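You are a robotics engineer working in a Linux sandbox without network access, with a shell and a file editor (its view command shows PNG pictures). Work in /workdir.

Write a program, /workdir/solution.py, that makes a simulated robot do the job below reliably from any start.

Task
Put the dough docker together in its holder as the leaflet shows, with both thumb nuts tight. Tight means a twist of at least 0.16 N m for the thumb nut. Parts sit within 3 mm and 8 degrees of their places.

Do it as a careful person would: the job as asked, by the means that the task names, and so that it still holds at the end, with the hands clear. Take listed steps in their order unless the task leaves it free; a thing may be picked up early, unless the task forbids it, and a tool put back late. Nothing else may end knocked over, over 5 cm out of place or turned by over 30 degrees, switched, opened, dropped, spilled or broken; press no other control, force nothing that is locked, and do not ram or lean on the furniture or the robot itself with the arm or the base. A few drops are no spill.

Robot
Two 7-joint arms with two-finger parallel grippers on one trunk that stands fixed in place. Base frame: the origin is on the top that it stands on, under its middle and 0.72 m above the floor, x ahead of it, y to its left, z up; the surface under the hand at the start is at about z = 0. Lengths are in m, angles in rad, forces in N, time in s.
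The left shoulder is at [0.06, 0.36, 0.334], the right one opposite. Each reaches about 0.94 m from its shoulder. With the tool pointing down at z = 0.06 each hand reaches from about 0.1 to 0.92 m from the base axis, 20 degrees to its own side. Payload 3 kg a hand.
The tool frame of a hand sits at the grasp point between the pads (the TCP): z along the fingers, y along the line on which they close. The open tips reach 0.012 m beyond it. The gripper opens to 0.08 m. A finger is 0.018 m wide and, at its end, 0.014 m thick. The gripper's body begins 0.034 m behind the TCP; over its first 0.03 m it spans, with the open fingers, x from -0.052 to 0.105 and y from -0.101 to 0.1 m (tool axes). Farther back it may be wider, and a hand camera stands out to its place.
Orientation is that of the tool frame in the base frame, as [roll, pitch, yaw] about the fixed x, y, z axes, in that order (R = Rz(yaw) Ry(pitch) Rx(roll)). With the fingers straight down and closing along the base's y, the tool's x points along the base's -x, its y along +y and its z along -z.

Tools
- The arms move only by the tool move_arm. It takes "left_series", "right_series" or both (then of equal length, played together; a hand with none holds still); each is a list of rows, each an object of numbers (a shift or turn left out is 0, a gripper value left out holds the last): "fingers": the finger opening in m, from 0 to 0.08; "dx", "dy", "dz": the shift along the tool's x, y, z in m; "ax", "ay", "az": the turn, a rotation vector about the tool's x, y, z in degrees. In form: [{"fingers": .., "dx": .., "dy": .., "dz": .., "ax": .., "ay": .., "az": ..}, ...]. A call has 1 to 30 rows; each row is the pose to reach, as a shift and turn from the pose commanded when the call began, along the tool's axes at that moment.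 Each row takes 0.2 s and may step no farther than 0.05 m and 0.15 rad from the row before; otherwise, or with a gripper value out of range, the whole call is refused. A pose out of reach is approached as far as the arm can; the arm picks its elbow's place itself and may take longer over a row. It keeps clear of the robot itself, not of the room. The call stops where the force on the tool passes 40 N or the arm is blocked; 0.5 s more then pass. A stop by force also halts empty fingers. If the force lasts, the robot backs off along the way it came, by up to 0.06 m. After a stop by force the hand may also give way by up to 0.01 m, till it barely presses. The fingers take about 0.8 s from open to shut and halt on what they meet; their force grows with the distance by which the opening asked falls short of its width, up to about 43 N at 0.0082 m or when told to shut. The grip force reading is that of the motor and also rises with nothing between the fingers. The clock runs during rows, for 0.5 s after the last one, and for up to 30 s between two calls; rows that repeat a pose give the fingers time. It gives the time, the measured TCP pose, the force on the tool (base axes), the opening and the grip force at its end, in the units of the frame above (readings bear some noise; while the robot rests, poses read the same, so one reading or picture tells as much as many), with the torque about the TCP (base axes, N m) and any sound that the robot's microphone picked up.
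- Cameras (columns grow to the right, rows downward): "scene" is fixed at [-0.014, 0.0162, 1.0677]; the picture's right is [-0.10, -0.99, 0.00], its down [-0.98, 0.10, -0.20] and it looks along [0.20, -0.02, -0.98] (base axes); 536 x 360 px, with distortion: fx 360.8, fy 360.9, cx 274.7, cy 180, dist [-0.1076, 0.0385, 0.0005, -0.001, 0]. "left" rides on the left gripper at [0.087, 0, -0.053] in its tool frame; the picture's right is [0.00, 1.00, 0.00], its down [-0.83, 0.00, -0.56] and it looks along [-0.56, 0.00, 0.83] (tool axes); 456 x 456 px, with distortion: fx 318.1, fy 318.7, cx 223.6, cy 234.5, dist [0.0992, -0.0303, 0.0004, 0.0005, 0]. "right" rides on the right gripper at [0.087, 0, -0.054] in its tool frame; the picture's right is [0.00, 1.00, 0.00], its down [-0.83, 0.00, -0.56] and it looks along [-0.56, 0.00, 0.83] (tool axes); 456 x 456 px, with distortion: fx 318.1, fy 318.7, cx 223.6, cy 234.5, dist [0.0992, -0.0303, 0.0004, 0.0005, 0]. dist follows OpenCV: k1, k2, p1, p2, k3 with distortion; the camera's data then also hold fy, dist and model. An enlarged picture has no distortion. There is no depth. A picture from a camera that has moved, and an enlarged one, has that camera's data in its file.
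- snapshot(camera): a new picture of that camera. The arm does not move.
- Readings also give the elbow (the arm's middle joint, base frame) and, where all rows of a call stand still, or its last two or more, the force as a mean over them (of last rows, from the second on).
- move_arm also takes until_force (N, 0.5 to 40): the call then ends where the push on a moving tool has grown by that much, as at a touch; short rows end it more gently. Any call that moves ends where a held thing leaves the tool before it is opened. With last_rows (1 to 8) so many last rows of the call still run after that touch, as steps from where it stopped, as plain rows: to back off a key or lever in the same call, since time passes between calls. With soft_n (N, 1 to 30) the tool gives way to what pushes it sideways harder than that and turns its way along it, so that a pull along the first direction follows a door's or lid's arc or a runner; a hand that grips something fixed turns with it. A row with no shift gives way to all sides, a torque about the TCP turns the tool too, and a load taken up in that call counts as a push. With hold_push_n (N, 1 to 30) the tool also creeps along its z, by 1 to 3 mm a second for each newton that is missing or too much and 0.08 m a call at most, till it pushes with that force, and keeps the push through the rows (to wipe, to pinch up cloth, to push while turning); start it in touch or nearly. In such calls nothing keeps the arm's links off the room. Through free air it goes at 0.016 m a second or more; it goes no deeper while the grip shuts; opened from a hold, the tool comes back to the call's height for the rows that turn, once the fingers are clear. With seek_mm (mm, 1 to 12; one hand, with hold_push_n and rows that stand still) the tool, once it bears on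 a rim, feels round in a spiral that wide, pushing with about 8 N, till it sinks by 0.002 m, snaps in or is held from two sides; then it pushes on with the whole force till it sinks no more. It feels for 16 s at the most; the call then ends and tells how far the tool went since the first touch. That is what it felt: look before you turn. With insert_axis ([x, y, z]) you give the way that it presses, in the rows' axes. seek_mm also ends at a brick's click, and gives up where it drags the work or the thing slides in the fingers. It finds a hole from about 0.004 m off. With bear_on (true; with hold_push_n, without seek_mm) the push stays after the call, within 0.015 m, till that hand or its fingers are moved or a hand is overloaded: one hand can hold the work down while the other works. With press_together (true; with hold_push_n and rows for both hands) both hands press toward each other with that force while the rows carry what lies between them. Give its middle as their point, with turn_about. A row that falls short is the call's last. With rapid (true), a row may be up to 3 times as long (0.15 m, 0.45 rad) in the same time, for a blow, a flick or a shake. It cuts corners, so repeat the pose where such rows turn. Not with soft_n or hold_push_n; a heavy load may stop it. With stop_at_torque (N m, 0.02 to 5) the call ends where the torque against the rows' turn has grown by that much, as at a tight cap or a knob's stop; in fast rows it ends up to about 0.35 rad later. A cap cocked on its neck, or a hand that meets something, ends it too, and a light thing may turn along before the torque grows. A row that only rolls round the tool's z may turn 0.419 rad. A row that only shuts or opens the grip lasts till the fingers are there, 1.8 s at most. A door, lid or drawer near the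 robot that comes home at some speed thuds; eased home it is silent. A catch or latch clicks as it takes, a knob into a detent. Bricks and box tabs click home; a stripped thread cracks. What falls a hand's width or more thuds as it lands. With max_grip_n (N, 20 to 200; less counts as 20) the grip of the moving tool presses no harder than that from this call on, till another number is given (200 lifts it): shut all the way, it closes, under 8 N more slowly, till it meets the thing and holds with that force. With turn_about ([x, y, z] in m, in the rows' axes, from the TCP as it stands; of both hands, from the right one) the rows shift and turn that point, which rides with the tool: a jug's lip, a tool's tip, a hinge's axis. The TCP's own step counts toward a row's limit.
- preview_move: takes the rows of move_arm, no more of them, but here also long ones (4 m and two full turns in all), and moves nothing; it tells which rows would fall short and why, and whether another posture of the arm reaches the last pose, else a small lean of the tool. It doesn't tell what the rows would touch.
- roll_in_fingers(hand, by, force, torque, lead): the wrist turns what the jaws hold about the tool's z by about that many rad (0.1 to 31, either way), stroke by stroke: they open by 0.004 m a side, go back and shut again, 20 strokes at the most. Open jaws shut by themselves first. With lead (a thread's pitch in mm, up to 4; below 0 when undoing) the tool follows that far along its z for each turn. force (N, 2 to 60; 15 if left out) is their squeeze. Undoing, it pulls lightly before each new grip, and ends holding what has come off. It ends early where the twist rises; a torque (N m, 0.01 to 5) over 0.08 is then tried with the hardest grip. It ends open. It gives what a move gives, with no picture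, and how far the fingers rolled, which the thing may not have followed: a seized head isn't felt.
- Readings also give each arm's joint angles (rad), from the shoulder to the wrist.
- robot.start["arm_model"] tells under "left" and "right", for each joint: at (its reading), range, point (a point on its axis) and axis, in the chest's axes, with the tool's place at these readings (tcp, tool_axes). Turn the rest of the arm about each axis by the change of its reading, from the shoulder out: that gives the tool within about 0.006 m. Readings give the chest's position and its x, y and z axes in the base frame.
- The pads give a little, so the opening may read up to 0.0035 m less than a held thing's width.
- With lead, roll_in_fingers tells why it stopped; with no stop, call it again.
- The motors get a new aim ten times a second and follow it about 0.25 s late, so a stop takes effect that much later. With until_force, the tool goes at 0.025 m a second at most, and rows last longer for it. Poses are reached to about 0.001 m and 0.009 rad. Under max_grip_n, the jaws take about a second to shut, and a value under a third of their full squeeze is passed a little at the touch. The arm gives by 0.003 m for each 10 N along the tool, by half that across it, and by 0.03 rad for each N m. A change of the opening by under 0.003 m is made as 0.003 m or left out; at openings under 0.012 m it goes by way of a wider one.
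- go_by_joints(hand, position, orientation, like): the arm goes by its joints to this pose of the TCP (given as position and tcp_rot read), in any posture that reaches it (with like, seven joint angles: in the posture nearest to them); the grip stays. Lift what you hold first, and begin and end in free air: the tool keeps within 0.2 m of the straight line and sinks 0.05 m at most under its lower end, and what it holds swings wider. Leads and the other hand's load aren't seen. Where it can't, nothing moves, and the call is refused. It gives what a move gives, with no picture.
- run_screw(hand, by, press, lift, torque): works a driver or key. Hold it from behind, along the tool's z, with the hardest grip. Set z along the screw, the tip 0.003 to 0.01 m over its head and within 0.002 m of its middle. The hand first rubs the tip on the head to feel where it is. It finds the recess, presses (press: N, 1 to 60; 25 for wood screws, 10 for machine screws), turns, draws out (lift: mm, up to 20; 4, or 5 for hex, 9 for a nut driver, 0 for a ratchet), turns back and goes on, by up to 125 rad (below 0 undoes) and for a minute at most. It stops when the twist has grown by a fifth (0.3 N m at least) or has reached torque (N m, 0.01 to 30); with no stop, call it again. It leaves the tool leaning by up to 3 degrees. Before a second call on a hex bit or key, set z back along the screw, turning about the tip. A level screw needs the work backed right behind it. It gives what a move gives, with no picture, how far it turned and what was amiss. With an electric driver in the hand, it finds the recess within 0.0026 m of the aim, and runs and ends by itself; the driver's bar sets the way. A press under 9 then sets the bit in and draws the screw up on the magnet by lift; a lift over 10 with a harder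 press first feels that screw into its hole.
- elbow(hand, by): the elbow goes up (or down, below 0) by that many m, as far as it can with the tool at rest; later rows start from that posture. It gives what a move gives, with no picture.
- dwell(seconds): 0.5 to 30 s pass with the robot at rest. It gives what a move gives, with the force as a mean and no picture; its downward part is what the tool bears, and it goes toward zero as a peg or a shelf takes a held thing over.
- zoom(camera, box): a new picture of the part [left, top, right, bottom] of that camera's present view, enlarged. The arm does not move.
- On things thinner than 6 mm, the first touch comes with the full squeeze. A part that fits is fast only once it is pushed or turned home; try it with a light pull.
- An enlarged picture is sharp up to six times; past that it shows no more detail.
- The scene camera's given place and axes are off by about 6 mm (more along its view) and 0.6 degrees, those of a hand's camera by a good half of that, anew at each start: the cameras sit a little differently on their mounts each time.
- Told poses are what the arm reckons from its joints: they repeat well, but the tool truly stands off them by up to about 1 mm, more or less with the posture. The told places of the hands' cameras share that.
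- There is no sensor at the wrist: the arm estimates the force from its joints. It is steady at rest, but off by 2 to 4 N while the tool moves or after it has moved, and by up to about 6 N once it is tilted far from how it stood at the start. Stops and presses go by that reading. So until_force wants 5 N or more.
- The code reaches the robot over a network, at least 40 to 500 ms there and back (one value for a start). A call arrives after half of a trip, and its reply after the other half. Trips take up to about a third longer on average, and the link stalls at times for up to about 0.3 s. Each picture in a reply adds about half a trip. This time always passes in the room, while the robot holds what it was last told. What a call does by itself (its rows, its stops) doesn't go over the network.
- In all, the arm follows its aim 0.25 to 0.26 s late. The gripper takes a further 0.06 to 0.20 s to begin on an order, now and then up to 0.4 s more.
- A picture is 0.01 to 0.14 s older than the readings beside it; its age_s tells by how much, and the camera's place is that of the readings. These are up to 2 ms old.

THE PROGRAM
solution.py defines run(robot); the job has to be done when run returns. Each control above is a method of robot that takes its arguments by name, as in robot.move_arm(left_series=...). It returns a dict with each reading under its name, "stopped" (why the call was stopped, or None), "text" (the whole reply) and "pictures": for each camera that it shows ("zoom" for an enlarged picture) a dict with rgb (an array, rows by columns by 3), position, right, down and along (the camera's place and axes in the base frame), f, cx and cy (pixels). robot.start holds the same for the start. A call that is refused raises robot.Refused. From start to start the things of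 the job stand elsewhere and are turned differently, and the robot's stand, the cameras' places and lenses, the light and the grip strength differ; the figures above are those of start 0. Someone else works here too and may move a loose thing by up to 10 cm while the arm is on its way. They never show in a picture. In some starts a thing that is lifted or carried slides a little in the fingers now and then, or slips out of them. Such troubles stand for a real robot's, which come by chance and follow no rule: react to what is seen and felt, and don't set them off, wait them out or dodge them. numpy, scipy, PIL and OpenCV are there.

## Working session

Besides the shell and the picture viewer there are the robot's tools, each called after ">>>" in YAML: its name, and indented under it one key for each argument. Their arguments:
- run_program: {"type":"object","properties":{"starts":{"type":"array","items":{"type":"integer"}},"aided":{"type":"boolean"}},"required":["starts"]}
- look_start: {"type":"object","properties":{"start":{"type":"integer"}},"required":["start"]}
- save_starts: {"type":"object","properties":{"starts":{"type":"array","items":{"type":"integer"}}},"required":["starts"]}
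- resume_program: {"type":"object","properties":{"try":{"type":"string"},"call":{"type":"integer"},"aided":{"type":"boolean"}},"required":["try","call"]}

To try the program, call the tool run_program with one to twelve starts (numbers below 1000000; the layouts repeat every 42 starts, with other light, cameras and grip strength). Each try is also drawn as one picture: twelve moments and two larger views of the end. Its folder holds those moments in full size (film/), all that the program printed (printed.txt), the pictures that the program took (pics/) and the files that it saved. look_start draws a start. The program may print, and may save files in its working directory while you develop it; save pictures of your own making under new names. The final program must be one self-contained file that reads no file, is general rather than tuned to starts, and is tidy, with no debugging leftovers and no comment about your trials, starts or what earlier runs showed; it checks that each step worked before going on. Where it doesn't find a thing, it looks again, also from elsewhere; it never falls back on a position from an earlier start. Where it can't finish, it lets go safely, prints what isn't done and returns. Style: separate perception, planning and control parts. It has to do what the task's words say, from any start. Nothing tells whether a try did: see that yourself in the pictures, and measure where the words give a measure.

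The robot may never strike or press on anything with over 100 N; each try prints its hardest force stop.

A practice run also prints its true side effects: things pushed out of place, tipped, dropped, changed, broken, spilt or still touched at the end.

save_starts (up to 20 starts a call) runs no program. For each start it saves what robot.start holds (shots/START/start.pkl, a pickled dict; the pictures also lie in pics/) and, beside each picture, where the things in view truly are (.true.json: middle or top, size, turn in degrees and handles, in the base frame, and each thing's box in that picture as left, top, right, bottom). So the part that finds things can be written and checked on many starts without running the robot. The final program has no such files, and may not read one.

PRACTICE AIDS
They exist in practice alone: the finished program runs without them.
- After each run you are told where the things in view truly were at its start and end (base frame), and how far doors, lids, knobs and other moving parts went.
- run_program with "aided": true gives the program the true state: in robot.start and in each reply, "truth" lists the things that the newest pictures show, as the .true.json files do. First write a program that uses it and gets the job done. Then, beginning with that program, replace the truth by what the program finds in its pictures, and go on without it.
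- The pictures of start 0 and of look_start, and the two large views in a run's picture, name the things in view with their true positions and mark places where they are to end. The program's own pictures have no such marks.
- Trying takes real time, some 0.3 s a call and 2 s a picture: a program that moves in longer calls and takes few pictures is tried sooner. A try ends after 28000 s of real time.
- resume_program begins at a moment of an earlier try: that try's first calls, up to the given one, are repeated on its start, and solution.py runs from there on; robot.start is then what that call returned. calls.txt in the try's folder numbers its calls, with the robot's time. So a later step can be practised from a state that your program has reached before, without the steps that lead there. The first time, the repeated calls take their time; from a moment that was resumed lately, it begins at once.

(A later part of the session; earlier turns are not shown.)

```bash
cd /workdir && cat src/g_job.py
```

```text
# ======================================================================================
# The job
# ======================================================================================

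ORDER = ("collar", *("wheel", "spacer") * 5, "wheel", "collar", "plate", "nut", "nut")
AXLE_LENGTH = 0.1445
PLATE_DEPTH = 0.010
LOOSE_NUT_RISE = 0.0116
TWIST_WANTED = 0.22
STATIONS = (("right", 0.42, -0.28, 15), ("right", 0.22, -0.28, 30), ("right", 0.22, -0.04, 30),
            ("left", 0.42, -0.02, 15), ("left", 0.42, 0.22, 15), ("left", 0.22, 0.22, 30))
STATION_HEIGHT, UNSEEN_BEYOND = 0.45, 0.65
SPANS = {"collar": 0.014, "spacer": 0.013, "wheel": 0.03, "plate": 0.041, "nut": 0.016}
SURE = 0.75


class Bench:
    """The two hands, and what is known of the things on the top."""

    def __init__(self, robot):
        self.frame, self.columns, self.parts = None, cKDTree([-UP]), []
        unseen = Room([Block(Pose([UNSEEN_BEYOND + 1, 0, 0]), (1, 2), 0, 2.0)], self.columns)
        self.hands = {side: Hand(robot, side, unseen) for side in SIDES}
        self.models = {side: hand.model for side, hand in self.hands.items()}
        self.active = None
        self.to_do = list(ORDER)
        self.stack_depth, self.nuts_on = AXLE_LENGTH, []
        self.strain = {}

    def other(self, side):
        return self.hands[SIDES[1 - SIDES.index(side)]]

    def use(self, side):
        """The hand of this side, once the other one is out of its way."""
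        self.other(side).park()
        self.active = side
        return self.hands[side]

    def stud(self, index):
        return self.frame @ Pose([index * STUD_SPAN * MM, 0, 0])

    def rooms(self, without=None):
        top = self.frame.t[2] - self.stack_depth + 0.02 * bool(self.nuts_on)
        blocks = robot_blocks(self.models.values()) + wall_blocks(self.frame) + holder_blocks(self.frame, top)
        blocks += [block_of(part) for part in self.parts if part is not without]
        return {side: Room(blocks, self.columns, self.other(side).parked_balls) for side in SIDES}

    def station_views(self, side, x, y, tilt, count=3):
        hand = self.use(side)
        R = pointing_down(0, tilt * DEG)
        pose = Pose((x, y, STATION_HEIGHT) - R @ hand.camera.t, R)
        if not hand.travel(pose):
            return []
        if hand.width < WIDEST - 5 * MM:
            hand.open()
        views = [hand.look_wide()]
        for shift in ((0.045, 0, 0), (0, 0.045, 0))[:count - 1]:
            hand.move(pose.shifted(shift))
            views.append(hand.look_wide())
        return views

    def survey(self):
        """Looks the top over, calibrates both cameras on the frame, and maps parts and obstacles."""
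        groups = [(station[0], self.station_views(*station)) for station in STATIONS]
        views = [view for _, group in groups for view in group]
        self.take_holder(views)
        for side in SIDES:
            self.calibrate_camera(self.use(side))
        for side, group in groups:
            for view in group:
                view.camera = view.told @ self.hands[side].mount
        at_axle = Pose(self.frame.t, pointing_down(0)).at_height(0.135)
        self.strain = {side: float(shortfall(model.solve([at_axle])[1][0], 0.2)) for side, model in self.models.items()}
        raised = np.vstack([raised_points(group) for _, group in groups if group])
        known = robot_blocks(self.models.values()) + wall_blocks(self.frame) + holder_blocks(self.frame, 0.0)
        self.note(parts_in_all(views))
        self.columns = cKDTree(columns_under(raised, known + [block_of(part) for part in self.parts if part.score > 0.8]))
        for hand in self.hands.values():
            hand.room = Room(wall_blocks(self.frame), self.columns)

    def take_holder(self, views):
        holder = find_holder(views)
        if holder.score < 0.3:
            raise GaveUp("the holder is not in sight")
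        self.frame = holder.pose

    def frame_shape(self):
        depth = self.stack_depth / MM
        bare = [min(45.0, depth), 40.0 if depth > Stud.LENGTH - 3 else depth]
        return Frame([0 if index in self.nuts_on else length for index, length in enumerate(bare)])

    def frame_view(self, hand, radius):
        return hand.look_at(self.frame @ (np.array([STUD_SPAN / 2, 0, -12]) * MM), radius)

    def sight_frame(self, hand, wanted):
        """Views of the studs from several sides, with the fit of the frame in each."""
        inward = -1 if hand.side == "left" else 1
        views, frames = [], []
        for distance, yaw, tilt in ((0.17, 0, 10), (0.3, 0, 20), (0.15, 45, 30), (0.13, 90, 0), (0.13, 40, -5), (0.13, -15, 0)):
            middle = self.frame @ np.array([STUD_SPAN * MM / 2, 0, 0])
            pose = hand.aimed_at(middle, distance, inward * yaw * DEG, tilt * DEG)
            if not views and not hand.travel(pose.at_height(max(pose.t[2], TRAVEL_HEIGHT))):
                continue
            if not hand.move(pose):
                continue
            view = self.frame_view(hand, 0.05 if views else 0.06)
            guesses = [self.frame.turned(yaw * DEG * UP, middle) for yaw in ((0,) if views else range(-9, 10, 3))]
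            fit = locate(view, self.frame_shape(), guesses, 0.012 if views else 0.025, (0.01, 0.01, 0.004, 0.02, 0.02, 0.1))
            if fit.score > 0.45:
                views.append(view)
                frames.append(fit.pose)
                self.frame = frames[0]
            if len(views) == wanted:
                break
        return views, frames

    def calibrate_camera(self, hand):
        for _ in range(3):
            views, frames = self.sight_frame(hand, 6)
            if len(views) >= 3:
                hand.mount, self.frame, miss = calibrate(views, frames)
                hand.tip_height = self.frame.t[2]
                if miss < 0.6 * MM:
                    return
            hand.mount = Pose()
            self.find_holder_again()
            self.use(hand.side)
        raise GaveUp(f"the {hand.side} camera does not make out the frame's studs")

    def find_holder_again(self):
        self.take_holder([view for station in STATIONS for view in self.station_views(*station, count=2)])

    def refit_frame(self, hand):
        """Measures the frame anew, for it has play in its holder. Returns whether it is in sight."""
        guess = self.frame.at_height(hand.tip_height)
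        for radius in (0.004, 0.02):
            fit = locate(self.frame_view(hand, 0.04 + radius), self.frame_shape(), [guess], radius,
                         (0.005, 0.005, 0.0003, 0.015, 0.015, 0.03))
            if fit.score > 0.45:
                self.frame = fit.pose
                return True
        return False

    def recover_frame(self):
        """Finds the frame again, in case its holder was moved."""
        self.find_holder_again()
        if not self.sight_frame(self.hands[self.active], 1)[0]:
            raise GaveUp("the frame's studs are not in sight")

    def note(self, sightings):
        """Takes in parts that were seen; they replace what was thought to be in their places.

        Returns whether any of them is news.
        """
        news = False
        for seen in sightings:
            if within(self.frame.inverse() @ seen.pose.t, HOLDER):
                continue
            same = [part for part in self.parts if overlap(part, seen) or overlap(seen, part)]
            if len(same) == 1 and same[0].kind == seen.kind:
                news |= differs(same[0], seen.pose)
                same[0].pose, same[0].score = seen.pose, max(seen.score, same[0].score)
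            elif seen.score > 0.8 or not same:
                self.parts = [part for part in self.parts if part not in same] + [seen]
                news = True
        return news

    def glance(self, hand):
        return self.note([part for part in parts_in(hand.look_wide()) if part.score > SURE])

    def lacks(self, kind):
        """Whether fewer parts of this kind are known than are still to be put on."""
        return sum(part.kind == kind and part.score > SURE for part in self.parts) < self.to_do.count(kind)

    def search(self, kind):
        """Looks from one station after another, the nearest first, until no part of this kind is lacking."""
        here = self.hands[self.active].pose.t[:2]
        for station in sorted(STATIONS, key=lambda station: (station[0] != self.active, np.linalg.norm(here - station[1:3]))):
            if self.lacks(kind):
                self.note(parts_in_all(self.station_views(*station)))


class Fetcher:
    """Finds a part on the top and brings it up in one hand."""

    def __init__(self, bench):
        self.bench = bench
        self.failed, self.searched = [], set()

    def choose(self, kind):
        """The part to take next: a sure one near the axle, where the room shrinks as the stack grows."""
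        bench = self.bench
        if bench.lacks(kind) and (kind not in self.searched or not any(part.kind == kind for part in bench.parts)):
            bench.search(kind)
            self.searched.add(kind)
        parts = [part for part in bench.parts if part.kind == kind]
        if not parts:
            raise GaveUp(f"no {kind} is in sight")
        return min(parts, key=lambda part: (part.score < SURE, part.snags, np.linalg.norm(part.pose.t[:2] - bench.frame.t[:2])))

    def best_way(self, part):
        """A reach at which to take a part, or one with a shift by which to slide it out first; None if there is neither.

        A wheel's pins give no hold to a hand that leans far.
        """
        bench, rooms = self.bench, self.bench.rooms(part)

        def effort(grasp):
            return grasp.cost + bench.strain[grasp.side] + 0.1 * (grasp.side != bench.active)

        grasp = min(plan_grasps(part, bench.models, rooms, self.failed), key=effort, default=None)
        if part.score > SURE and (grasp is None or (part.kind == "wheel" and not is_upright(grasp.pose))):
            return plan_slide(part, bench.models, rooms, self.failed) or (grasp, None)
        return grasp, None

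    def fetch(self, kind):
        """Returns the hand that holds a part of this kind, and the part's pose in the tool's frame."""
        bench = self.bench
        for _ in range(24):
            part = self.choose(kind)
            planned, (reach, shift) = part.pose, self.best_way(part)
            if reach is None:
                self.pass_over(part)
            elif self.hover(reach) and not bench.glance(bench.hands[reach.side]):
                hand = bench.hands[reach.side]
                if shift is not None:
                    self.slide(part, planned, reach, shift)
                elif self.close_on(part, planned, reach):
                    bench.parts.remove(part)
                    hand.load, held = kind, hand.pose.inverse() @ part.pose
                    return hand, held.shifted((0, -held.t[1], 0))
                hand.rise(TRAVEL_HEIGHT)
                hand.open()
                bench.glance(hand)
        raise GaveUp(f"no {kind} could be picked up")

    def pass_over(self, part):
        """Lets others of its kind go before a part that cannot be reached; in the end, failed ways get a new chance."""
        part.snags += 1
        if part.score < SURE or part.snags > 5:
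            self.forget(part)
        elif part.snags > 3:
            self.failed.clear()

    def forget(self, part):
        self.bench.parts.remove(part)
        self.searched.discard(part.kind)

    def hover(self, reach):
        """Goes above a reach with open fingers. Returns whether the arm came there."""
        hand = self.bench.use(reach.side)
        hand.rise(TRAVEL_HEIGHT, WIDEST)
        if hand.width < WIDEST - 5 * MM:
            hand.open()
        there = hand.travel(backed_off(reach.pose, TRAVEL_HEIGHT), reach.angles)
        if not there:
            self.failed.append(reach)
        return there

    def measure(self, hand, part):
        """Measures a part from close by. Returns whether it is there."""
        view = hand.look_at(part.pose.t, SPANS[part.kind] + 0.008)
        guesses = [part.pose.turned(yaw * DEG * UP) for yaw in ((-5, 0, 5) if part.shape.period else (0,))]
        fit = locate(view, part.shape, guesses, 0.008, (0.01, 0.01, 0.001, 0.01, 0.01, 0.1))
        there = fit.score > 0.55 * part.shape.usual_score and abs(fit.pose.t[2] - part.pose.t[2]) < 3 * MM
        if there:
            part.pose = fit.pose
        return there

    def close_on(self, part, planned, grasp):
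        """Grips a part with a grasp made for it at the pose `planned`. Returns whether it is between the fingers."""
        hand = self.bench.hands[grasp.side]
        if not hand.sink(backed_off(follow(grasp.pose, part, planned), grasp.pose.t[2] + 0.03), grasp.opening):
            self.failed.append(grasp)
            return False
        if not self.measure(hand, part):
            self.forget(part)
            return False
        pose = follow(grasp.pose, part, planned)
        hand.feel(backed_off(pose, pose.t[2] + 0.022), pose)
        if hand.is_at(pose, 2.5 * MM):
            hand.grip()
            if hand.holds(part.kind) or (part.kind == "wheel" and not is_upright(pose) and hand.width > 0.03):
                return True
            hand.open(grasp.opening)
        part.snags += 1
        if part.snags > 1:
            self.failed.append(grasp)
        return False

    def slide(self, part, planned, reach, shift):
        """Drags or pushes a part over the top to where there is room to take it."""
        hand, pose = self.bench.hands[reach.side], follow(reach.pose, part, planned)
        if reach.closes:
            ready = self.close_on(part, planned, reach)
        else:
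            hand.open(reach.opening)
            ready = hand.sink(backed_off(pose, pose.t[2] + 0.015)) and hand.feel(pose)
            self.failed.append(reach)
        if ready:
            start = hand.pose
            if not hand.feel(start.shifted(shift * (1 if reach.closes else 1 + 0.005 / np.linalg.norm(shift))), force=12):
                self.failed.append(reach)
            part.pose = part.pose.shifted((hand.pose.t - start.t) * (1, 1, 0))
            if reach.closes:
                hand.open(reach.opening)
            else:
                hand.move(hand.pose.shifted(-0.004 * shift / np.linalg.norm(shift)))

    def put_down(self, hand, held):
        """Lays what a hand holds on an open place, from where it can be taken afresh."""
        bench, kind, up = self.bench, hand.load, held.R[:, 2]
        tilt = np.clip(np.arctan2(up[0], -up[2]), -25 * DEG, 44 * DEG)
        tried = []
        for rest in plan_rests(kind, hand.side, hand.model, bench.rooms()[hand.side], tilt):
            if len(tried) == 6 or any(np.linalg.norm(rest.pose.t - other.pose.t) < 0.05 for other in tried):
                continue
            tried.append(rest)
            if hand.travel(backed_off(rest.pose, TRAVEL_HEIGHT), rest.angles) and hand.sink(backed_off(rest.pose, 0.04)):
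                hand.feel(rest.pose, force=6)
                lying = hand.pose @ held
                bench.parts.append(Part(kind, upright([*lying.t[:2], SHAPES[kind].height * MM], lying.yaw), SURE + 0.01))
                hand.open(rest.opening)
                hand.rise(TRAVEL_HEIGHT)
                return
        raise GaveUp(f"there is no room to put down the {kind}")


class Assembler:
    """Puts the parts in their places, one after another, and checks each."""

    def __init__(self, bench):
        self.bench, self.fetcher = bench, Fetcher(bench)
        self.held = None
        self.trim = {side: np.zeros(3) for side in SIDES}

    def seat(self, kind, stud, phase):
        """The pose in which a part is to end."""
        bench = self.bench
        frame = upright(bench.stud(stud).t, bench.frame.yaw + phase)
        depth = Stud.LENGTH * MM if kind == "plate" else bench.stack_depth
        if kind == "plate":
            frame = Pose((bench.stud(0).t + bench.stud(1).t) / 2, frame.R)
        return frame.shifted((SHAPES[kind].height * MM - depth) * UP)

    def tool_for(self, kind, goal):
        """The tool pose that puts the held part at the goal, with the fingers across the frame."""
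        period = SHAPES[kind].period or 1e-3
        tool = goal @ self.held.inverse()
        off = wrap(self.bench.frame.yaw - heading(tool))
        return tool.turned(period * np.round(off / period) * UP, goal.t)

    def suits(self, hand, tool):
        """Whether the part lies in the fingers so that the hand can lower it at this pose."""
        return (is_upright(tool) and abs(self.held.t[0]) < 0.014
                and hand.model.solve([tool.at_height(TRAVEL_HEIGHT), tool.at_height(0.135)])[1].min() > 0.03)

    def lookout(self, tool):
        """A pose with these axes from which the camera sees both studs below a held part."""
        ahead = turn(heading(tool) * UP) @ np.array([0.04 + 0.08 * tilt_of(tool), 0, 0])
        return Pose(self.bench.frame.t + ahead, tool.R).at_height(TRAVEL_HEIGHT)

    def measure_held(self, hand):
        """Measures how the part lies in the fingers now."""
        shape, guess = SHAPES[hand.load], hand.pose @ self.held
        for reach in (0.008, 0.014):
            view = hand.look_at(guess.t, SPANS[hand.load] + reach)
            fit = locate(view, shape, [guess], reach, (0.004, 0.004, 0.002, 0.1, 0.1, 0.1))
            if fit.score > 0.45 * shape.usual_score:
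                self.held = hand.pose.inverse() @ fit.pose
                return

    def sight_studs(self, hand):
        """Measures the frame from the lookout, or from beside it. Returns whether it is in sight."""
        lookout = hand.pose
        return self.bench.refit_frame(hand) or any(hand.move(lookout.shifted(shift)) and self.bench.refit_frame(hand)
                                                   for shift in ((0.02, 0.02, 0), (0.02, -0.02, 0.02)))

    def line_up(self, hand, seat):
        """Brings the held part just over the tip. Returns whether the hand could do so."""
        kind = hand.load
        for gap in (0.015, 0.005):
            self.measure_held(hand)
            above = self.tool_for(kind, seat.at_height(self.bench.frame.t[2] + SHAPES[kind].height * MM + gap))
            if not (self.suits(hand, above) and hand.move(above, step=Hand.GENTLE_STEP)):
                return False
        return True

    def lower(self, hand, seat):
        """Lowers the held part as far as the hand can go with it. Returns whether it went that far.

        Where the part catches at the start of its close fit, the hand tries again a little aside.
        """
        kind, frame = hand.load, self.bench.frame
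        seated = self.tool_for(kind, seat).shifted(self.trim[hand.side])
        end = seated.at_height(max(seated.t[2] + 1.5 * MM, deepest_over_studs(seated, frame)))
        gate = seated.t[2] + frame.t[2] + SHAPES[kind].height * MM - seat.t[2]
        gate -= 0.0 if kind in ("plate", "nut") else Stud.LENGTH * MM
        enough = gate - 2.8 * MM if kind == "nut" else end.t[2] + 2.5 * MM
        if not hand.feel(end.at_height(gate + 2.5 * MM)):
            return False
        for aside in (np.zeros(3), *(1 * MM * turn(step * 144 * DEG * UP)[:, 0] for step in range(5))):
            hand.home_in(end.shifted(aside).at_height(gate + 2.5 * MM))
            hand.feel(end.shifted(aside))
            if hand.pose.t[2] < enough:
                self.trim[hand.side] += 0.5 * aside
                return True
            hand.move(hand.pose.at_height(gate + 2.5 * MM))
        return False

    def thread(self, hand, stud, phase):
        """Carries the held part to its stud, lowers it and lets go. Returns whether it came to that."""
        bench, kind = self.bench, hand.load
        for _ in range(3):
            tool = self.tool_for(kind, self.seat(kind, stud, phase))
            if not (self.suits(hand, tool) and hand.travel(self.lookout(tool))):
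                break
            if not self.sight_studs(hand):
                self.fetcher.put_down(hand, self.held)
                bench.recover_frame()
                return False
            seat = self.seat(kind, stud, phase)
            if self.line_up(hand, seat) and self.lower(hand, seat):
                hand.open(WIDTHS[kind] + SPARE_OPENING)
                return True
            print(f"the {kind} does not go on; trying again")
            hand.move(hand.pose.at_height(max(hand.pose.t[2], bench.frame.t[2] + 0.03)), step=0.005)
        self.fetcher.put_down(hand, self.held)
        return False

    def measure_placed(self, hand, kind, guess, play):
        """The fit of a part on its stud, which may be up to `play` above or below the guess."""
        view = hand.look_at(guess.t, SPANS[kind] + 0.006 + play)
        shape = SHAPES[kind]
        guesses = [guess.shifted(rise * UP).turned(yaw * UP) for rise in np.arange(-play, play + 1e-4, 1.5 * MM)
                   for yaw in (shape.yaws - 12 * DEG if kind == "wheel" else (0,))]
        best = sorted(guesses, key=lambda pose: -fit_score(view, shape, pose, 3.0))[:3]
        return max((locate(view, shape, [pose], 0.002, (0.001, 0.001, 0.002, 0.03, 0.03, 0.1), tries=1) for pose in best),
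                   key=lambda fit: fit.score)

    def inspect(self, hand, kind, seat):
        """The pose of a part that is seen to be down on its seat, or None if no view shows it there."""
        hand.rise(self.bench.frame.t[2] + 0.05, WIDEST)
        for yaw in (None, 25, -25):
            if yaw is not None:
                pose = hand.aimed_at(seat.t, 0.22, self.bench.frame.yaw + yaw * DEG, 0.0)
                if not hand.travel(pose.at_height(TRAVEL_HEIGHT)):
                    continue
            fit = self.measure_placed(hand, kind, seat, 3 * MM)
            if fit.score > 0.45 * SHAPES[kind].usual_score and abs(fit.pose.t[2] - seat.t[2]) < 3.5 * MM:
                return fit.pose
        return None

    def put_on(self, kind, stud, phase=0.0):
        """Sets a part of this kind on a stud. Returns the hand that did it and where the part is seen."""
        bench = self.bench
        for _ in range(10):
            try:
                hand, self.held = self.fetcher.fetch(kind)
                if not self.thread(hand, stud, phase):
                    continue
            except Slipped as slip:
                print(slip)
                hand = bench.hands[bench.active]
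                hand.open()
            if np.linalg.norm((hand.pose.t - bench.stud(stud).t)[:2]) < 0.06:
                seat = self.seat(kind, stud, phase)
                placed = self.inspect(hand, kind, seat.at_height(bench.frame.t[2] + LOOSE_NUT_RISE) if kind == "nut" else seat)
                if placed:
                    return hand, placed
            self.fetcher.searched.discard(kind)
            hand.rise(TRAVEL_HEIGHT)
            bench.glance(hand)
        raise GaveUp(f"the {kind} could not be put in its place")

    def stagger(self, hand, seat):
        """Turns a wheel on the axle until its pins point as the leaflet shows."""
        bench, errors = self.bench, []
        for _ in range(6):
            wheel = self.inspect(hand, "wheel", seat)
            if wheel is None:
                raise GaveUp("a wheel is not seen in its place on the axle")
            errors.append(abs(wrap(wheel.yaw - seat.yaw, Wheel.PITCH)))
            if errors[-1] < (3 if len(errors) < 4 else 6) * DEG:
                return
            nudge = plan_nudge(wheel, seat, hand.side, hand.model, bench.rooms()[hand.side])
            if nudge is None or not hand.travel(backed_off(nudge[0].pose, TRAVEL_HEIGHT), nudge[0].angles):
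                hand = bench.use(bench.other(hand.side).side)
                hand.travel(self.lookout(Pose(R=pointing_down(bench.frame.yaw))))
                continue
            way = nudge[1]
            hand.grip()
            if hand.sink(backed_off(way[0], way[0].t[2] + 0.012)) and hand.feel(way[0]):
                hand.feel(*way[1:3], force=6)
                hand.move(way[3], step=0.005)
            hand.rise(bench.frame.t[2] + 0.05)
            hand.open()
        raise GaveUp("a wheel's pins could not be turned to their place")

    def regrip_nut(self, hand, nut, back, force):
        """Winds the open hand back, centres it on the nut and grips. Returns the nut's pose."""
        if back:
            hand.roll(back)
        for _ in range(3):
            fit = self.measure_placed(hand, "nut", nut, 1.5 * MM)
            if fit.score > 0.4:
                hand.move(Pose(fit.pose.t + 1 * MM * UP, pointing_down(heading(hand.pose))))
                hand.grip(force)
                return upright(fit.pose.t)
            hand.roll(0.4)
        raise GaveUp("the nut is not in sight on its stud")

    def tighten(self, hand, nut, seat):
        """Turns a nut down in a grip that slips before the thread can suffer. Returns the twist that it bears.

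        Slipping fingers shake the wheels round, so the last turns go step by step and end when the twist rises.
        The twist reading is rough, so it has to pass the mark twice, with the nut down on the plate.
        """
        opening, passed = WIDTHS["nut"] + 0.01, []
        hand.move(Pose(nut.t + 1 * MM * UP, pointing_down(heading(hand.pose))), opening=opening, step=0.005)
        for _ in range(24):
            back, forth = hand.room_to_roll()
            nut = self.regrip_nut(hand, nut, back if forth < 1.5 else 0.0, Hand.NUT_GRIP)
            if nut.t[2] > seat.t[2] + 1.2 * MM:
                hand.roll(hand.room_to_roll()[1], lead=THREAD_LEAD, press=0.5 * MM)
                hand.open(opening)
                continue
            hand.roll_until_twist(TWIST_WANTED)
            twist = hand.let_go_twist(opening)
            passed += [twist] * (twist > TWIST_WANTED)
            if len(passed) == 2:
                return min(passed)
        raise GaveUp("a nut does not come tight")

    def assemble(self):
        bench, wheel_seat = self.bench, None
        while bench.to_do:
            kind = bench.to_do[0]
            if kind == "nut":
                stud = 1 - len(bench.nuts_on)
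                hand, nut = self.put_on(kind, stud)
                bench.nuts_on.append(stud)
                print(f"nut tight with {self.tighten(hand, nut, self.seat(kind, stud, 0.0)):.2f} N m")
            else:
                phase = Wheel.PITCH / 2 * (kind == "wheel" and bench.to_do.count(kind) % 2)
                hand, _ = self.put_on(kind, 0, phase)
                if kind == "wheel":
                    wheel_seat = self.seat(kind, 0, phase)
                if wheel_seat and kind != "plate":
                    self.stagger(hand, wheel_seat)
                bench.stack_depth = PLATE_DEPTH if kind == "plate" else bench.stack_depth - SHAPES[kind].height * MM
            bench.to_do.pop(0)

    def clear_hands(self):
        """Puts down what a hand still holds, and draws both hands away."""
        for hand in self.bench.hands.values():
            try:
                if hand.load:
                    self.fetcher.put_down(hand, self.held)
            except (GaveUp, Slipped) as trouble:
                print(trouble)
                hand.load = None
                hand.feel(hand.pose.at_height(0.02), force=6)
            if hand.width < WIDEST - 5 * MM:
                hand.open(min(hand.width + SPARE_OPENING, WIDEST))
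            hand.rise(TRAVEL_HEIGHT)


def run(robot):
    bench = Bench(robot)
    assembler = Assembler(bench)
    try:
        bench.survey()
        assembler.assemble()
    except (GaveUp, robot.Refused) as trouble:
        print(f"Not done, because {trouble}. Still to do: {', '.join(bench.to_do)}.")
    finally:
        assembler.clear_hands()
```

```bash
cd /workdir && cat src/e_plan.py
```

```text
# ======================================================================================
# Planning: the arms, the room they have, and the choice of a grasp
# ======================================================================================

class ArmModel:
    """The kinematics of one arm, for many postures at once. The robot gives its own links a berth."""
    BERTH = 0.022
    EASY = np.array([0.0, 0.2, 0.0, 2.2, 0.0, 0.8, -0.6])
    ELBOW_SWING, ELBOW_RESERVE = 0.9, 0.07

    def __init__(self, start, side):
        model = start["arm_model"][side]
        chest = Pose(start["chest position"], np.transpose(start["chest axes"]))
        self.rest, self.limits = np.array(model["at"]), np.array(model["range"]).T
        self.limits[:, 2] = -self.ELBOW_SWING, self.ELBOW_SWING
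        self.limits[1, 3] -= self.ELBOW_RESERVE
        self.points = chest @ model["point"]
        self.axes = np.array([axis / np.linalg.norm(axis) for axis in np.array(model["axis"]) @ chest.R.T])
        self.tool = chest @ Pose(model["tcp"], Rotation.from_matrix(np.transpose(model["tool_axes"])).as_matrix())

    def forward(self, angles):
        """The tool's positions and axes, and each joint's point and axis."""
        R, t = np.tile(np.eye(3), (len(angles), 1, 1)), np.zeros((len(angles), 3))
        points, axes = [], []
        for point, axis, change in zip(self.points, self.axes, (angles - self.rest).T):
            points.append(R @ point + t)
            axes.append(R @ axis)
            R = R @ Rotation.from_rotvec(np.outer(change, axis)).as_matrix()
            t = points[-1] - R @ point
        return R @ self.tool.t + t, R @ self.tool.R, np.stack(points, 1), np.stack(axes, 1)

    def facing(self, poses):
        """Easy postures that face the poses and have the wrist rolled for them."""
        angles = np.tile(self.EASY, (len(poses), 1))
        ahead = np.array([pose.t for pose in poses]) - self.points[0]
        angles[:, 0] = np.arctan2(ahead[:, 1], ahead[:, 0]) * self.axes[0, 2]
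        _, R, _, axes = self.forward(angles)
        roll = np.array([heading(pose) - heading(Pose(R=now)) for pose, now in zip(poses, R)]) * np.sign(axes[:, 6, 2])
        middle = self.limits[:, 6].mean()
        angles[:, 6] = np.clip(middle + wrap(angles[:, 6] + roll - middle), *self.limits[:, 6])
        return angles

    def solve(self, poses, seeds=None):
        """Joint angles for the poses, and how far they stay from their stops (below 0: out of reach)."""
        seeds = self.facing(poses) if seeds is None else np.broadcast_to(seeds, (len(poses), 7))
        goal_t, goal_R = np.array([pose.t for pose in poses]), np.array([pose.R for pose in poses])
        angles = seeds.copy()
        for count in range(50):
            t, R, points, axes = self.forward(angles)
            error = np.c_[goal_t - t, 0.3 * turn_vector(goal_R @ R.transpose(0, 2, 1))]
            jacobian = np.concatenate([np.cross(axes, t[:, None] - points), 0.3 * axes], axis=2).transpose(0, 2, 1)
            inverse = np.linalg.solve(jacobian @ jacobian.transpose(0, 2, 1) + 1e-4 * np.eye(6), jacobian).transpose(0, 2, 1)
            wish = 0.5 * (np.clip(angles, self.limits[0] + 0.4, self.limits[1] - 0.4) - angles) + 0.04 * (seeds - angles)
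            wish *= count < 42
            step = wish + np.einsum("nij,nj->ni", inverse, error - np.einsum("nij,nj->ni", jacobian, wish))
            angles = np.clip(angles + step / np.maximum(1, np.abs(step).max(axis=1, keepdims=True) / 0.3), *self.limits)
        margin = np.minimum(angles - self.limits[0], self.limits[1] - angles).min(axis=1)
        return angles, np.where(np.linalg.norm(error, axis=1) < MM, margin, -1.0)

    def forearm(self, angles):
        """Balls (centres, radii) that cover the arm from the elbow to the wrist."""
        _, R, points, axes = self.forward(angles)
        elbow, wrist, side = points[:, 3], points[:, 4], points[:, 4] - 0.075 * axes[:, 5]
        knuckle = points[:, 6] - 0.107 * R[:, :, 2]
        centres = [elbow, 0.7 * elbow + 0.3 * wrist, 0.45 * elbow + 0.55 * wrist, 0.25 * elbow + 0.75 * side,
                   side, wrist, (wrist + knuckle) / 2, knuckle]
        return np.stack(centres, 1), np.array([0.11, 0.08, 0.07, 0.055, 0.056, 0.056, 0.056, 0.056])

    def whole(self, angles):
        """Balls that cover the arm in one posture from its shoulder to its hand."""
        t, _, points, axes = (found[0] for found in self.forward(angles[None]))
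        centres, radii = self.forearm(angles[None])
        shoulder = [points[1] + s * out * axes[1] - drop * UP for s in (-1, 1) for out, drop in ((0.07, 0), (0.035, 0.08))]
        upper = [points[1] + share * (points[3] - points[1]) for share in (0.3, 0.6)]
        radii = np.r_[radii, [0.06] * 4, 0.08, 0.08, 0.12] + self.BERTH
        return np.vstack([centres[0], shoulder, upper, (t + points[6]) / 2]), radii


def lattice(xs, ys, zs, step=0.011):
    """Points on the level layers `zs` of a box."""
    spans = (np.linspace(low, high, int(np.ceil((high - low) / step)) + 1) for low, high in (xs, ys))
    return np.stack(np.meshgrid(*spans, zs), axis=-1).reshape(-1, 3)


FINGER_TIP = 0.012
HAND_BODY = np.vstack([lattice((-0.022, 0.022), (-0.101, 0.101), (-0.034, -0.08)),
                       lattice((-0.03, 0.03), (-0.095, 0.095), (-0.115,), 0.02),
                       lattice((-0.052, -0.03), (-0.016, 0.016), (-0.042, -0.08)),
                       lattice((0.075, 0.098), (-0.013, 0.013), (-0.047,)),
                       lattice((0.03, 0.111), (-0.013, 0.013), (-0.067,), 0.014),
                       circle(45, -105)[0][::3] * MM, circle(45, -150)[0][::3] * MM])


def finger_points(opening, width):
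    """Points on all that the fingers sweep as they close from this opening to this width."""
    one = np.vstack([lattice((-0.009, 0.009), (width / 2, opening / 2 + 0.014), (FINGER_TIP, 0.002), 0.007),
                     lattice((-0.011, 0.011), (width / 2, opening / 2 + 0.026), (-0.014,), 0.013)])
    return np.vstack([one, one * (1, -1, 1)])


@dataclass
class Block:
    """An upright box with rounded corners."""
    pose: Pose
    half: tuple
    radius: float
    top: float
    bottom: float = -1.0

    def distance(self, points):
        local = np.abs((points[..., :2] - self.pose.t[:2]) @ turn(self.pose.yaw * UP)[:2, :2])
        beside = np.linalg.norm(np.maximum(local - self.half, 0), axis=-1) - self.radius
        above = np.maximum(points[..., 2] - self.top, self.bottom - points[..., 2])
        return np.hypot(np.maximum(beside, 0), np.maximum(above, 0)) + np.minimum(np.maximum(beside, above), 0)


def block_of(part):
    reach = (Wheel.REACH if part.kind == "wheel" else part.shape.radius) * MM
    return Block(part.pose, (Plate.half * MM * (part.kind == "plate"), 0.0), reach, part.pose.t[2])


def holder_blocks(frame, stack_top):
    """The holder with its rails and handle rest, and the frame with what is on its axle."""
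    def block(back, front, half, radius, top):
        return Block(frame @ Pose([(back + front) / 2, 0, 0]), ((front - back) / 2, half), radius, top)

    tip, span = frame.t[2], STUD_SPAN * MM
    return [block(*HOLDER[0], HOLDER[1], 0, 0.011), block(HOLDER[0][0], 0.09, HOLDER[1], 0, 0.022),
            block(0.139, 0.164, 0.027, 0, 0.092), block(span, 0.19, 0, 0.016, 0.098),
            block(0, 0, 0, 0.005, tip), block(span, span, 0, 0.009, tip),
            block(0, 0, 0, Wheel.REACH * MM, min(stack_top, tip - 0.029)),
            block(0, span, 0, 0.014, stack_top * (stack_top > tip - 0.015))]


WALL_AHEAD = 0.448


def wall_blocks(frame):
    """The wall behind the holder, and the window sill that juts out from it."""
    return [Block(frame @ Pose([WALL_AHEAD + 1, 0, 0]), (1, 2), 0, 2.0),
            Block(frame @ Pose([WALL_AHEAD, -0.5, 0]), (0.046, 0.636), 0, 0.194, 0.15)]


def robot_blocks(models):
    """The columns under the shoulders, and the trunk's foot, neck, bracket and pole."""
    columns = [Block(Pose(model.points[0]), (0, 0), radius + ArmModel.BERTH, top)
               for model in models for radius, top in ((0.076, 0.07), (0.06, 0.33))]
    return columns + [Block(Pose(), (0, 0), 0.051, 0.052), Block(Pose([-0.035, 0, 0]), (0.072, 0.03), 0, 0.09),
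                      Block(Pose(), (0.069, 0.022), 0.004, 0.11, 0.088), Block(Pose([-0.05, 0, 0]), (0.05, 0), 0.022, 1.0)]


def columns_under(points, known, step=6 * MM):
    """Fills the space under raised points, leaving out specks and the blocks that are known anyway."""
    points = points[np.min([block.distance(points) for block in known], axis=0) > 0.02]
    cells, counts = np.unique(np.round(points / step), axis=0, return_counts=True)
    tree = cKDTree(cells)
    cells = cells[np.array([counts[near].sum() for near in tree.query_ball_point(cells, 2.5)]) >= 45]
    filled = [cell - (0, 0, drop) for cell in cells for drop in range(int(cell[2]))]
    return np.unique(np.reshape(filled + [(0, 0, -1000)], (-1, 3)), axis=0) * step


class Room:
    """What the hands must keep clear of."""
    FAR = 0.06

    def __init__(self, blocks, columns, balls=((), ())):
        self.blocks, self.columns, self.balls = blocks, columns, balls

    def distance(self, points):
        flat = points.reshape(-1, 3)
        nearest = np.minimum(self.columns.query(flat, distance_upper_bound=2 * self.FAR)[0] - 3 * MM, 2 * self.FAR)
        middle = flat.mean(axis=0)
        reach = np.linalg.norm(flat - middle, axis=1).max() + 2 * self.FAR
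        for block in self.blocks:
            if block.distance(middle) < reach:
                nearest = np.minimum(nearest, block.distance(flat))
        for centre, radius in zip(*self.balls):
            if np.linalg.norm(centre - middle) - radius < reach:
                nearest = np.minimum(nearest, np.linalg.norm(flat - centre, axis=1) - radius)
        return nearest.reshape(points.shape[:-1])

    def around(self, poses, points):
        """For each tool pose, the least room around points that ride with the tool."""
        return self.distance(np.array([pose @ points for pose in poses])).min(axis=1)

    def around_arm(self, model, angles):
        centres, radii = model.forearm(angles)
        return (self.distance(centres[:, 2:]) - radii[2:]).min(axis=1)

    def around_swing(self, model, start, stop):
        """The least room around the forearm and the hand while the joints turn evenly between two postures."""
        postures = np.linspace(start, stop, 20)
        poses = [Pose(t, R) for t, R in zip(*model.forward(postures)[:2])]
        hand = np.vstack([HAND_BODY[::3], finger_points(WIDEST, 0.0)[::3]])
        return min(self.around_arm(model, postures).min(), self.around(poses, hand).min())


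TRAVEL_HEIGHT, BEND_HEIGHT = 0.28, 0.07
WIDTHS = {"collar": 0.025, "spacer": 0.022, "wheel": 0.057, "plate": 0.028, "nut": 0.026}
WIDEST, SPARE_OPENING = 0.08, 0.012


@dataclass
class Reach:
    """A tool pose near the top, with the posture in which the arm comes to rest above it.

    The fingers come down with `opening` and close to `width` there.
    """
    side: str
    pose: Pose
    opening: float
    width: float
    angles: np.ndarray
    cost: float

    @property
    def closes(self):
        return self.width < self.opening

    def is_like(self, other):
        return (self.side == other.side and np.linalg.norm(self.pose.t - other.pose.t) < 0.015
                and np.linalg.norm(turn_vector(self.pose.R @ other.pose.R.T)) < 17 * DEG)


def backed_off(pose, height):
    """The pose drawn back to this height: along the fingers while it is below the bend, then straight up."""
    along = min(height, max(BEND_HEIGHT, pose.t[2]))
    return pose.shifted(pose.R[:, 2] * (along - pose.t[2]) / pose.R[2, 2]).at_height(height)


def shortfall(have, want):
    return np.maximum(0, 1 - have / want) ** 2


def rate_reaches(side, model, room, poses, opening, width):
    """The poses that the arm can come down to, and close its fingers at, with room to spare."""
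    if not poses:
        return []
    fingers = room.around(poses, finger_points(opening, width))
    body = np.full(len(poses), room.FAR)
    free = np.flatnonzero(fingers > 1 * MM)
    for rise in (0, 0.025, 0.06, 0.11, 0.18, 0.26):
        if len(free):
            raised = [backed_off(poses[i], poses[i].t[2] + rise) for i in free]
            points = np.vstack([HAND_BODY, finger_points(opening, opening)]) if rise > 0.05 else HAND_BODY
            body[free] = np.minimum(body[free], room.around(raised, points))
            free = free[body[free] > 3 * MM]
    if not len(free):
        return []
    poses = [poses[i] for i in free]
    angles, margin = model.solve(poses)
    arm = room.around_arm(model, angles)
    for share in (0.4, 1):
        angles, spare = model.solve([backed_off(pose, pose.t[2] + share * (TRAVEL_HEIGHT - pose.t[2])) for pose in poses], angles)
        margin, arm = np.minimum(margin, spare), np.minimum(arm, room.around_arm(model, angles))
    stretch = np.array([np.linalg.norm((pose.t - model.points[0])[:2]) for pose in poses])
    costs = (shortfall(fingers[free], 0.008) + 2 * shortfall(body[free], 0.025) + 2 * shortfall(arm, 0.03)
             + 1.5 * shortfall(margin, 0.35) + 2 * np.maximum(0, stretch - 0.55)
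             + 0.06 * np.abs([heading(pose) for pose in poses]))
    return [Reach(side, pose, opening, width, posture, cost) for pose, posture, cost, ok
            in zip(poses, angles, costs, (margin > 0.04) & (arm > 0)) if ok]


def tips_at(point, yaw, tilt, height, aside=0.0):
    """The tool pose whose fingertips have a point this far aside, and their lowest edge at this height."""
    R = pointing_down(yaw, tilt)
    on_pad = np.array([0.008 * min(0, np.sin(tilt)), aside, 0.008])
    return Pose(point - R @ on_pad, R).at_height(height + FINGER_TIP * np.cos(tilt) + 0.009 * abs(np.sin(tilt)))


def is_upright(tool):
    """Whether a hand leans little enough to lower a part over the studs."""
    return -5 * DEG < tilt_of(tool) < 20 * DEG and abs(tool.R[2, 1]) < 0.2


def follow(tool, part, before):
    """A tool pose that was planned for a part at the pose `before`, moved along with the part."""
    spin = wrap(part.pose.yaw - before.yaw, part.shape.period) if part.shape.period else 0.0
    return tool.turned(spin * UP, before.t).shifted((part.pose.t - before.t) * (1, 1, 0))


def grasp_yaws(part):
    """A wheel is taken by two pins on each side, and the plate across its width."""
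    if part.kind == "wheel":
        return part.pose.yaw + (np.arange(12) + 0.5) * Wheel.PITCH
    if part.kind == "plate":
        return part.pose.yaw + np.arange(2) * np.pi
    return np.arange(24) * np.pi / 12


def plan_grasps(part, models, rooms, failed=()):
    """Ways to take a part, leaving out those like any that failed.

    Where an upright hand is cramped, it tilts, takes the plate near an end, or stands aside with
    its fingers wide open, so that they sweep the part to their middle as they close.
    """
    width, height = WIDTHS[part.kind], 0.005 if part.kind == "nut" else 0.0015
    sweep = (WIDEST - width - SPARE_OPENING) / 2
    ends = part.pose @ np.outer((-0.024, 0, 0.024) if part.kind == "plate" else (0,), (1, 0, 0))
    steep, middle = (-25, -18, -10, 30, 44), [part.pose.t]
    grasps = []
    for points, tilts, aside, extra in ((middle, (0,), 0, 0.0), (middle, (14,), 0, 0.35), (middle, (0, 14), sweep, 0.6),
                                        (ends, (0, *steep), 0, 0.9), (ends, (0, *steep), sweep, 1.2)):
        if not any(grasp.cost < extra for grasp in grasps):
            poses = [tips_at(point, yaw, tilt * DEG, height, offset)
                     for point in points for yaw in grasp_yaws(part) for tilt in tilts for offset in {-aside, aside}]
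            opening = WIDEST if aside else width + SPARE_OPENING
            for side in rooms:
                for grasp in rate_reaches(side, models[side], rooms[side], poses, opening, width):
                    grasp.cost += extra + 0.4 * abs(tilt_of(grasp.pose))
                    if not any(grasp.is_like(other) for other in failed):
                        grasps.append(grasp)
    return grasps


def free_shifts(part, room, ahead):
    """Shifts by which a part can slide this way, each with the room that an upright hand has at its end."""
    block, found = block_of(part), []
    middles = part.pose @ np.outer(np.linspace(-1, 1, 5) * block.half[0], (1, 0, 0)) - 4 * MM * UP
    shaft = np.vstack([HAND_BODY[::2] - (0, 0, rise) for rise in (0, 0.1, 0.2)])
    for shift in np.outer((0.02, 0.04, 0.06, 0.08), ahead):
        end = part.pose.t + shift
        if room.distance(middles + shift).min() < block.radius + 0.004 or end[0] < min(part.pose.t[0], 0.08):
            break
        holds = [tips_at(end, yaw, 0.0, 0.002) for yaw in grasp_yaws(part)]
        found.append((shift, min(room.around(holds, shaft).max(), 0.03) - 0.5 * max(0.0, 0.16 - end[0])))
    return found


def pushing_poses(part, yaw, opening):
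    """Tool poses that stand behind a part with the closed fingertips, or with one of the open ones."""
    block, ahead = block_of(part), turn(yaw * UP)[:, 0]
    behind = block.radius + block.half[0] * abs(ahead @ part.pose.R[:, 0]) + 0.005
    aside, thick = (opening / 2 + 0.007, 0.007) if opening else (0.0, 0.014)
    poses = [tips_at(part.pose.t - (behind + half) * ahead, yaw + quarter * np.pi / 2, tilt * DEG, 0.002, offset)
             for quarter, half in enumerate((0.01, thick) * 2) for tilt in (0, -14, -25, 20, 40) for offset in {-aside, aside}]
    return [pose for pose in poses if block.distance(pose @ finger_points(opening, opening)).min() > 1 * MM]


def plan_slide(part, models, rooms, failed=()):
    """The best way to drag or push a part out into the open, as a reach and a shift, or None."""
    def best_two(reaches):
        return sorted((reach for reach in reaches if not any(map(reach.is_like, failed))), key=lambda reach: reach.cost)[:2]

    grasps, slides = plan_grasps(part, models, rooms, failed), []
    for yaw in part.pose.yaw + np.arange(12) * np.pi / 6:
        ends = free_shifts(part, rooms[SIDES[0]], turn(yaw * UP)[:, 0])
        for side, room in rooms.items() if ends else ():
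            pushes = [push for opening in (0.0, WIDEST)
                      for push in rate_reaches(side, models[side], room, pushing_poses(part, yaw, opening), opening, opening)]
            for reach in best_two(grasp for grasp in grasps if grasp.side == side) + best_two(pushes):
                stops = [reach.pose.shifted(1.08 * shift) for shift, _ in ends]
                way, cost = rate_reaches(side, models[side], room, stops, reach.opening, reach.width), reach.cost
                for stop, wanted, (shift, openness) in zip(way, stops, ends):
                    if stop.pose is not wanted:
                        break
                    cost = max(cost, stop.cost)
                    slides.append((cost + (not reach.closes) - 150 * openness, reach, shift))
    return min(slides, key=lambda slide: slide[0])[1:] if slides else None


def plan_swing(model, room, here, angles, there, like):
    """The ends of a swing and the posture at its far end; ends near the wall are drawn back until there is room."""
    swings = []
    for back in (0.0, 0.04, 0.08, 0.12, 0.17):
        start, stop = (pose.shifted(np.clip(pose.t[0] - 0.38, 0, back) * np.array([-1, 0, 0.25])) for pose in (here, there))
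        postures = model.solve([start, stop], np.array([angles, like]))[0] if back else (angles, like)
        swings.append((room.around_swing(model, *postures), start, stop, postures[1]))
        if swings[-1][0] > 0.025:
            break
    return max(swings, key=lambda swing: swing[0])[1:]


def plan_rests(kind, side, model, room, tilt):
    """Open places on the top where a hand with this tilt can put down what it holds, the best first."""
    spots = lattice((0.15, 0.47), (-0.36, 0.36), (0.005,), 0.02)
    reach = {"wheel": 0.029, "plate": 0.05}.get(kind, 0.013)
    costs = (2 * shortfall(room.distance(spots) - reach, 0.04) + 3 * shortfall(room.distance(spots + 0.05 * UP), 0.12)
             + 0.3 * np.abs(spots[:, 1]))
    rests = []
    for i in [i for i in np.argsort(costs) if room.distance(spots[i]) > reach + 0.008][:60:2]:
        poses = [tips_at(spots[i], yaw, tilt, 0.003) for yaw in np.arange(6) * np.pi / 3]
        for rest in rate_reaches(side, model, room, poses, WIDTHS[kind] + SPARE_OPENING, 0.0):
            rest.cost += costs[i]
            rests.append(rest)
    return sorted(rests, key=lambda rest: rest.cost)


def plan_nudge(wheel, seat, side, model, room):
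    """Tool poses that bring a corner of the closed fingertips between two pins and turn the wheel to its seat."""
    error = wrap(wheel.yaw - seat.yaw, Wheel.PITCH)

    def wedge(gap, corner, radius, off):
        R = pointing_down(gap + np.pi - corner * np.pi / 4, -12 * DEG)
        point = wheel.at_height(seat.t[2] - 4 * MM).t + radius * np.array([np.cos(gap + off), np.sin(gap + off), 0])
        return Pose(point - R @ (-0.009, corner * 0.014, FINGER_TIP - 2.5 * MM), R)

    ways = []
    for gap in seat.yaw + (np.arange(12) + 0.5) * Wheel.PITCH:
        for corner in (-1, 1):
            way = [wedge(gap, corner, *stop) for stop in ((0.037, error), (0.026, error), (0.0235, -0.15 * error), (0.037, 0))]
            reaches = rate_reaches(side, model, room, way[:3], 0.0, 0.0)
            if len(reaches) == 3:
                ways.append((max(reach.cost for reach in reaches), reaches[0], way))
    return min(ways, key=lambda way: way[0])[1:] if ways else None


def deepest_over_studs(tool, frame):
    """The lowest height of the tool at which the hand's body still clears the tips of both studs."""
    body = tool @ HAND_BODY
    tips = frame @ np.array([[0, 0, 0], [STUD_SPAN * MM, 0, 0]])
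    over = np.linalg.norm(body[:, None, :2] - tips[:, :2], axis=2).min(axis=1) < 0.014
    return frame.t[2] + 0.006 - np.min(body[over, 2] - tool.t[2], initial=0.034)
```

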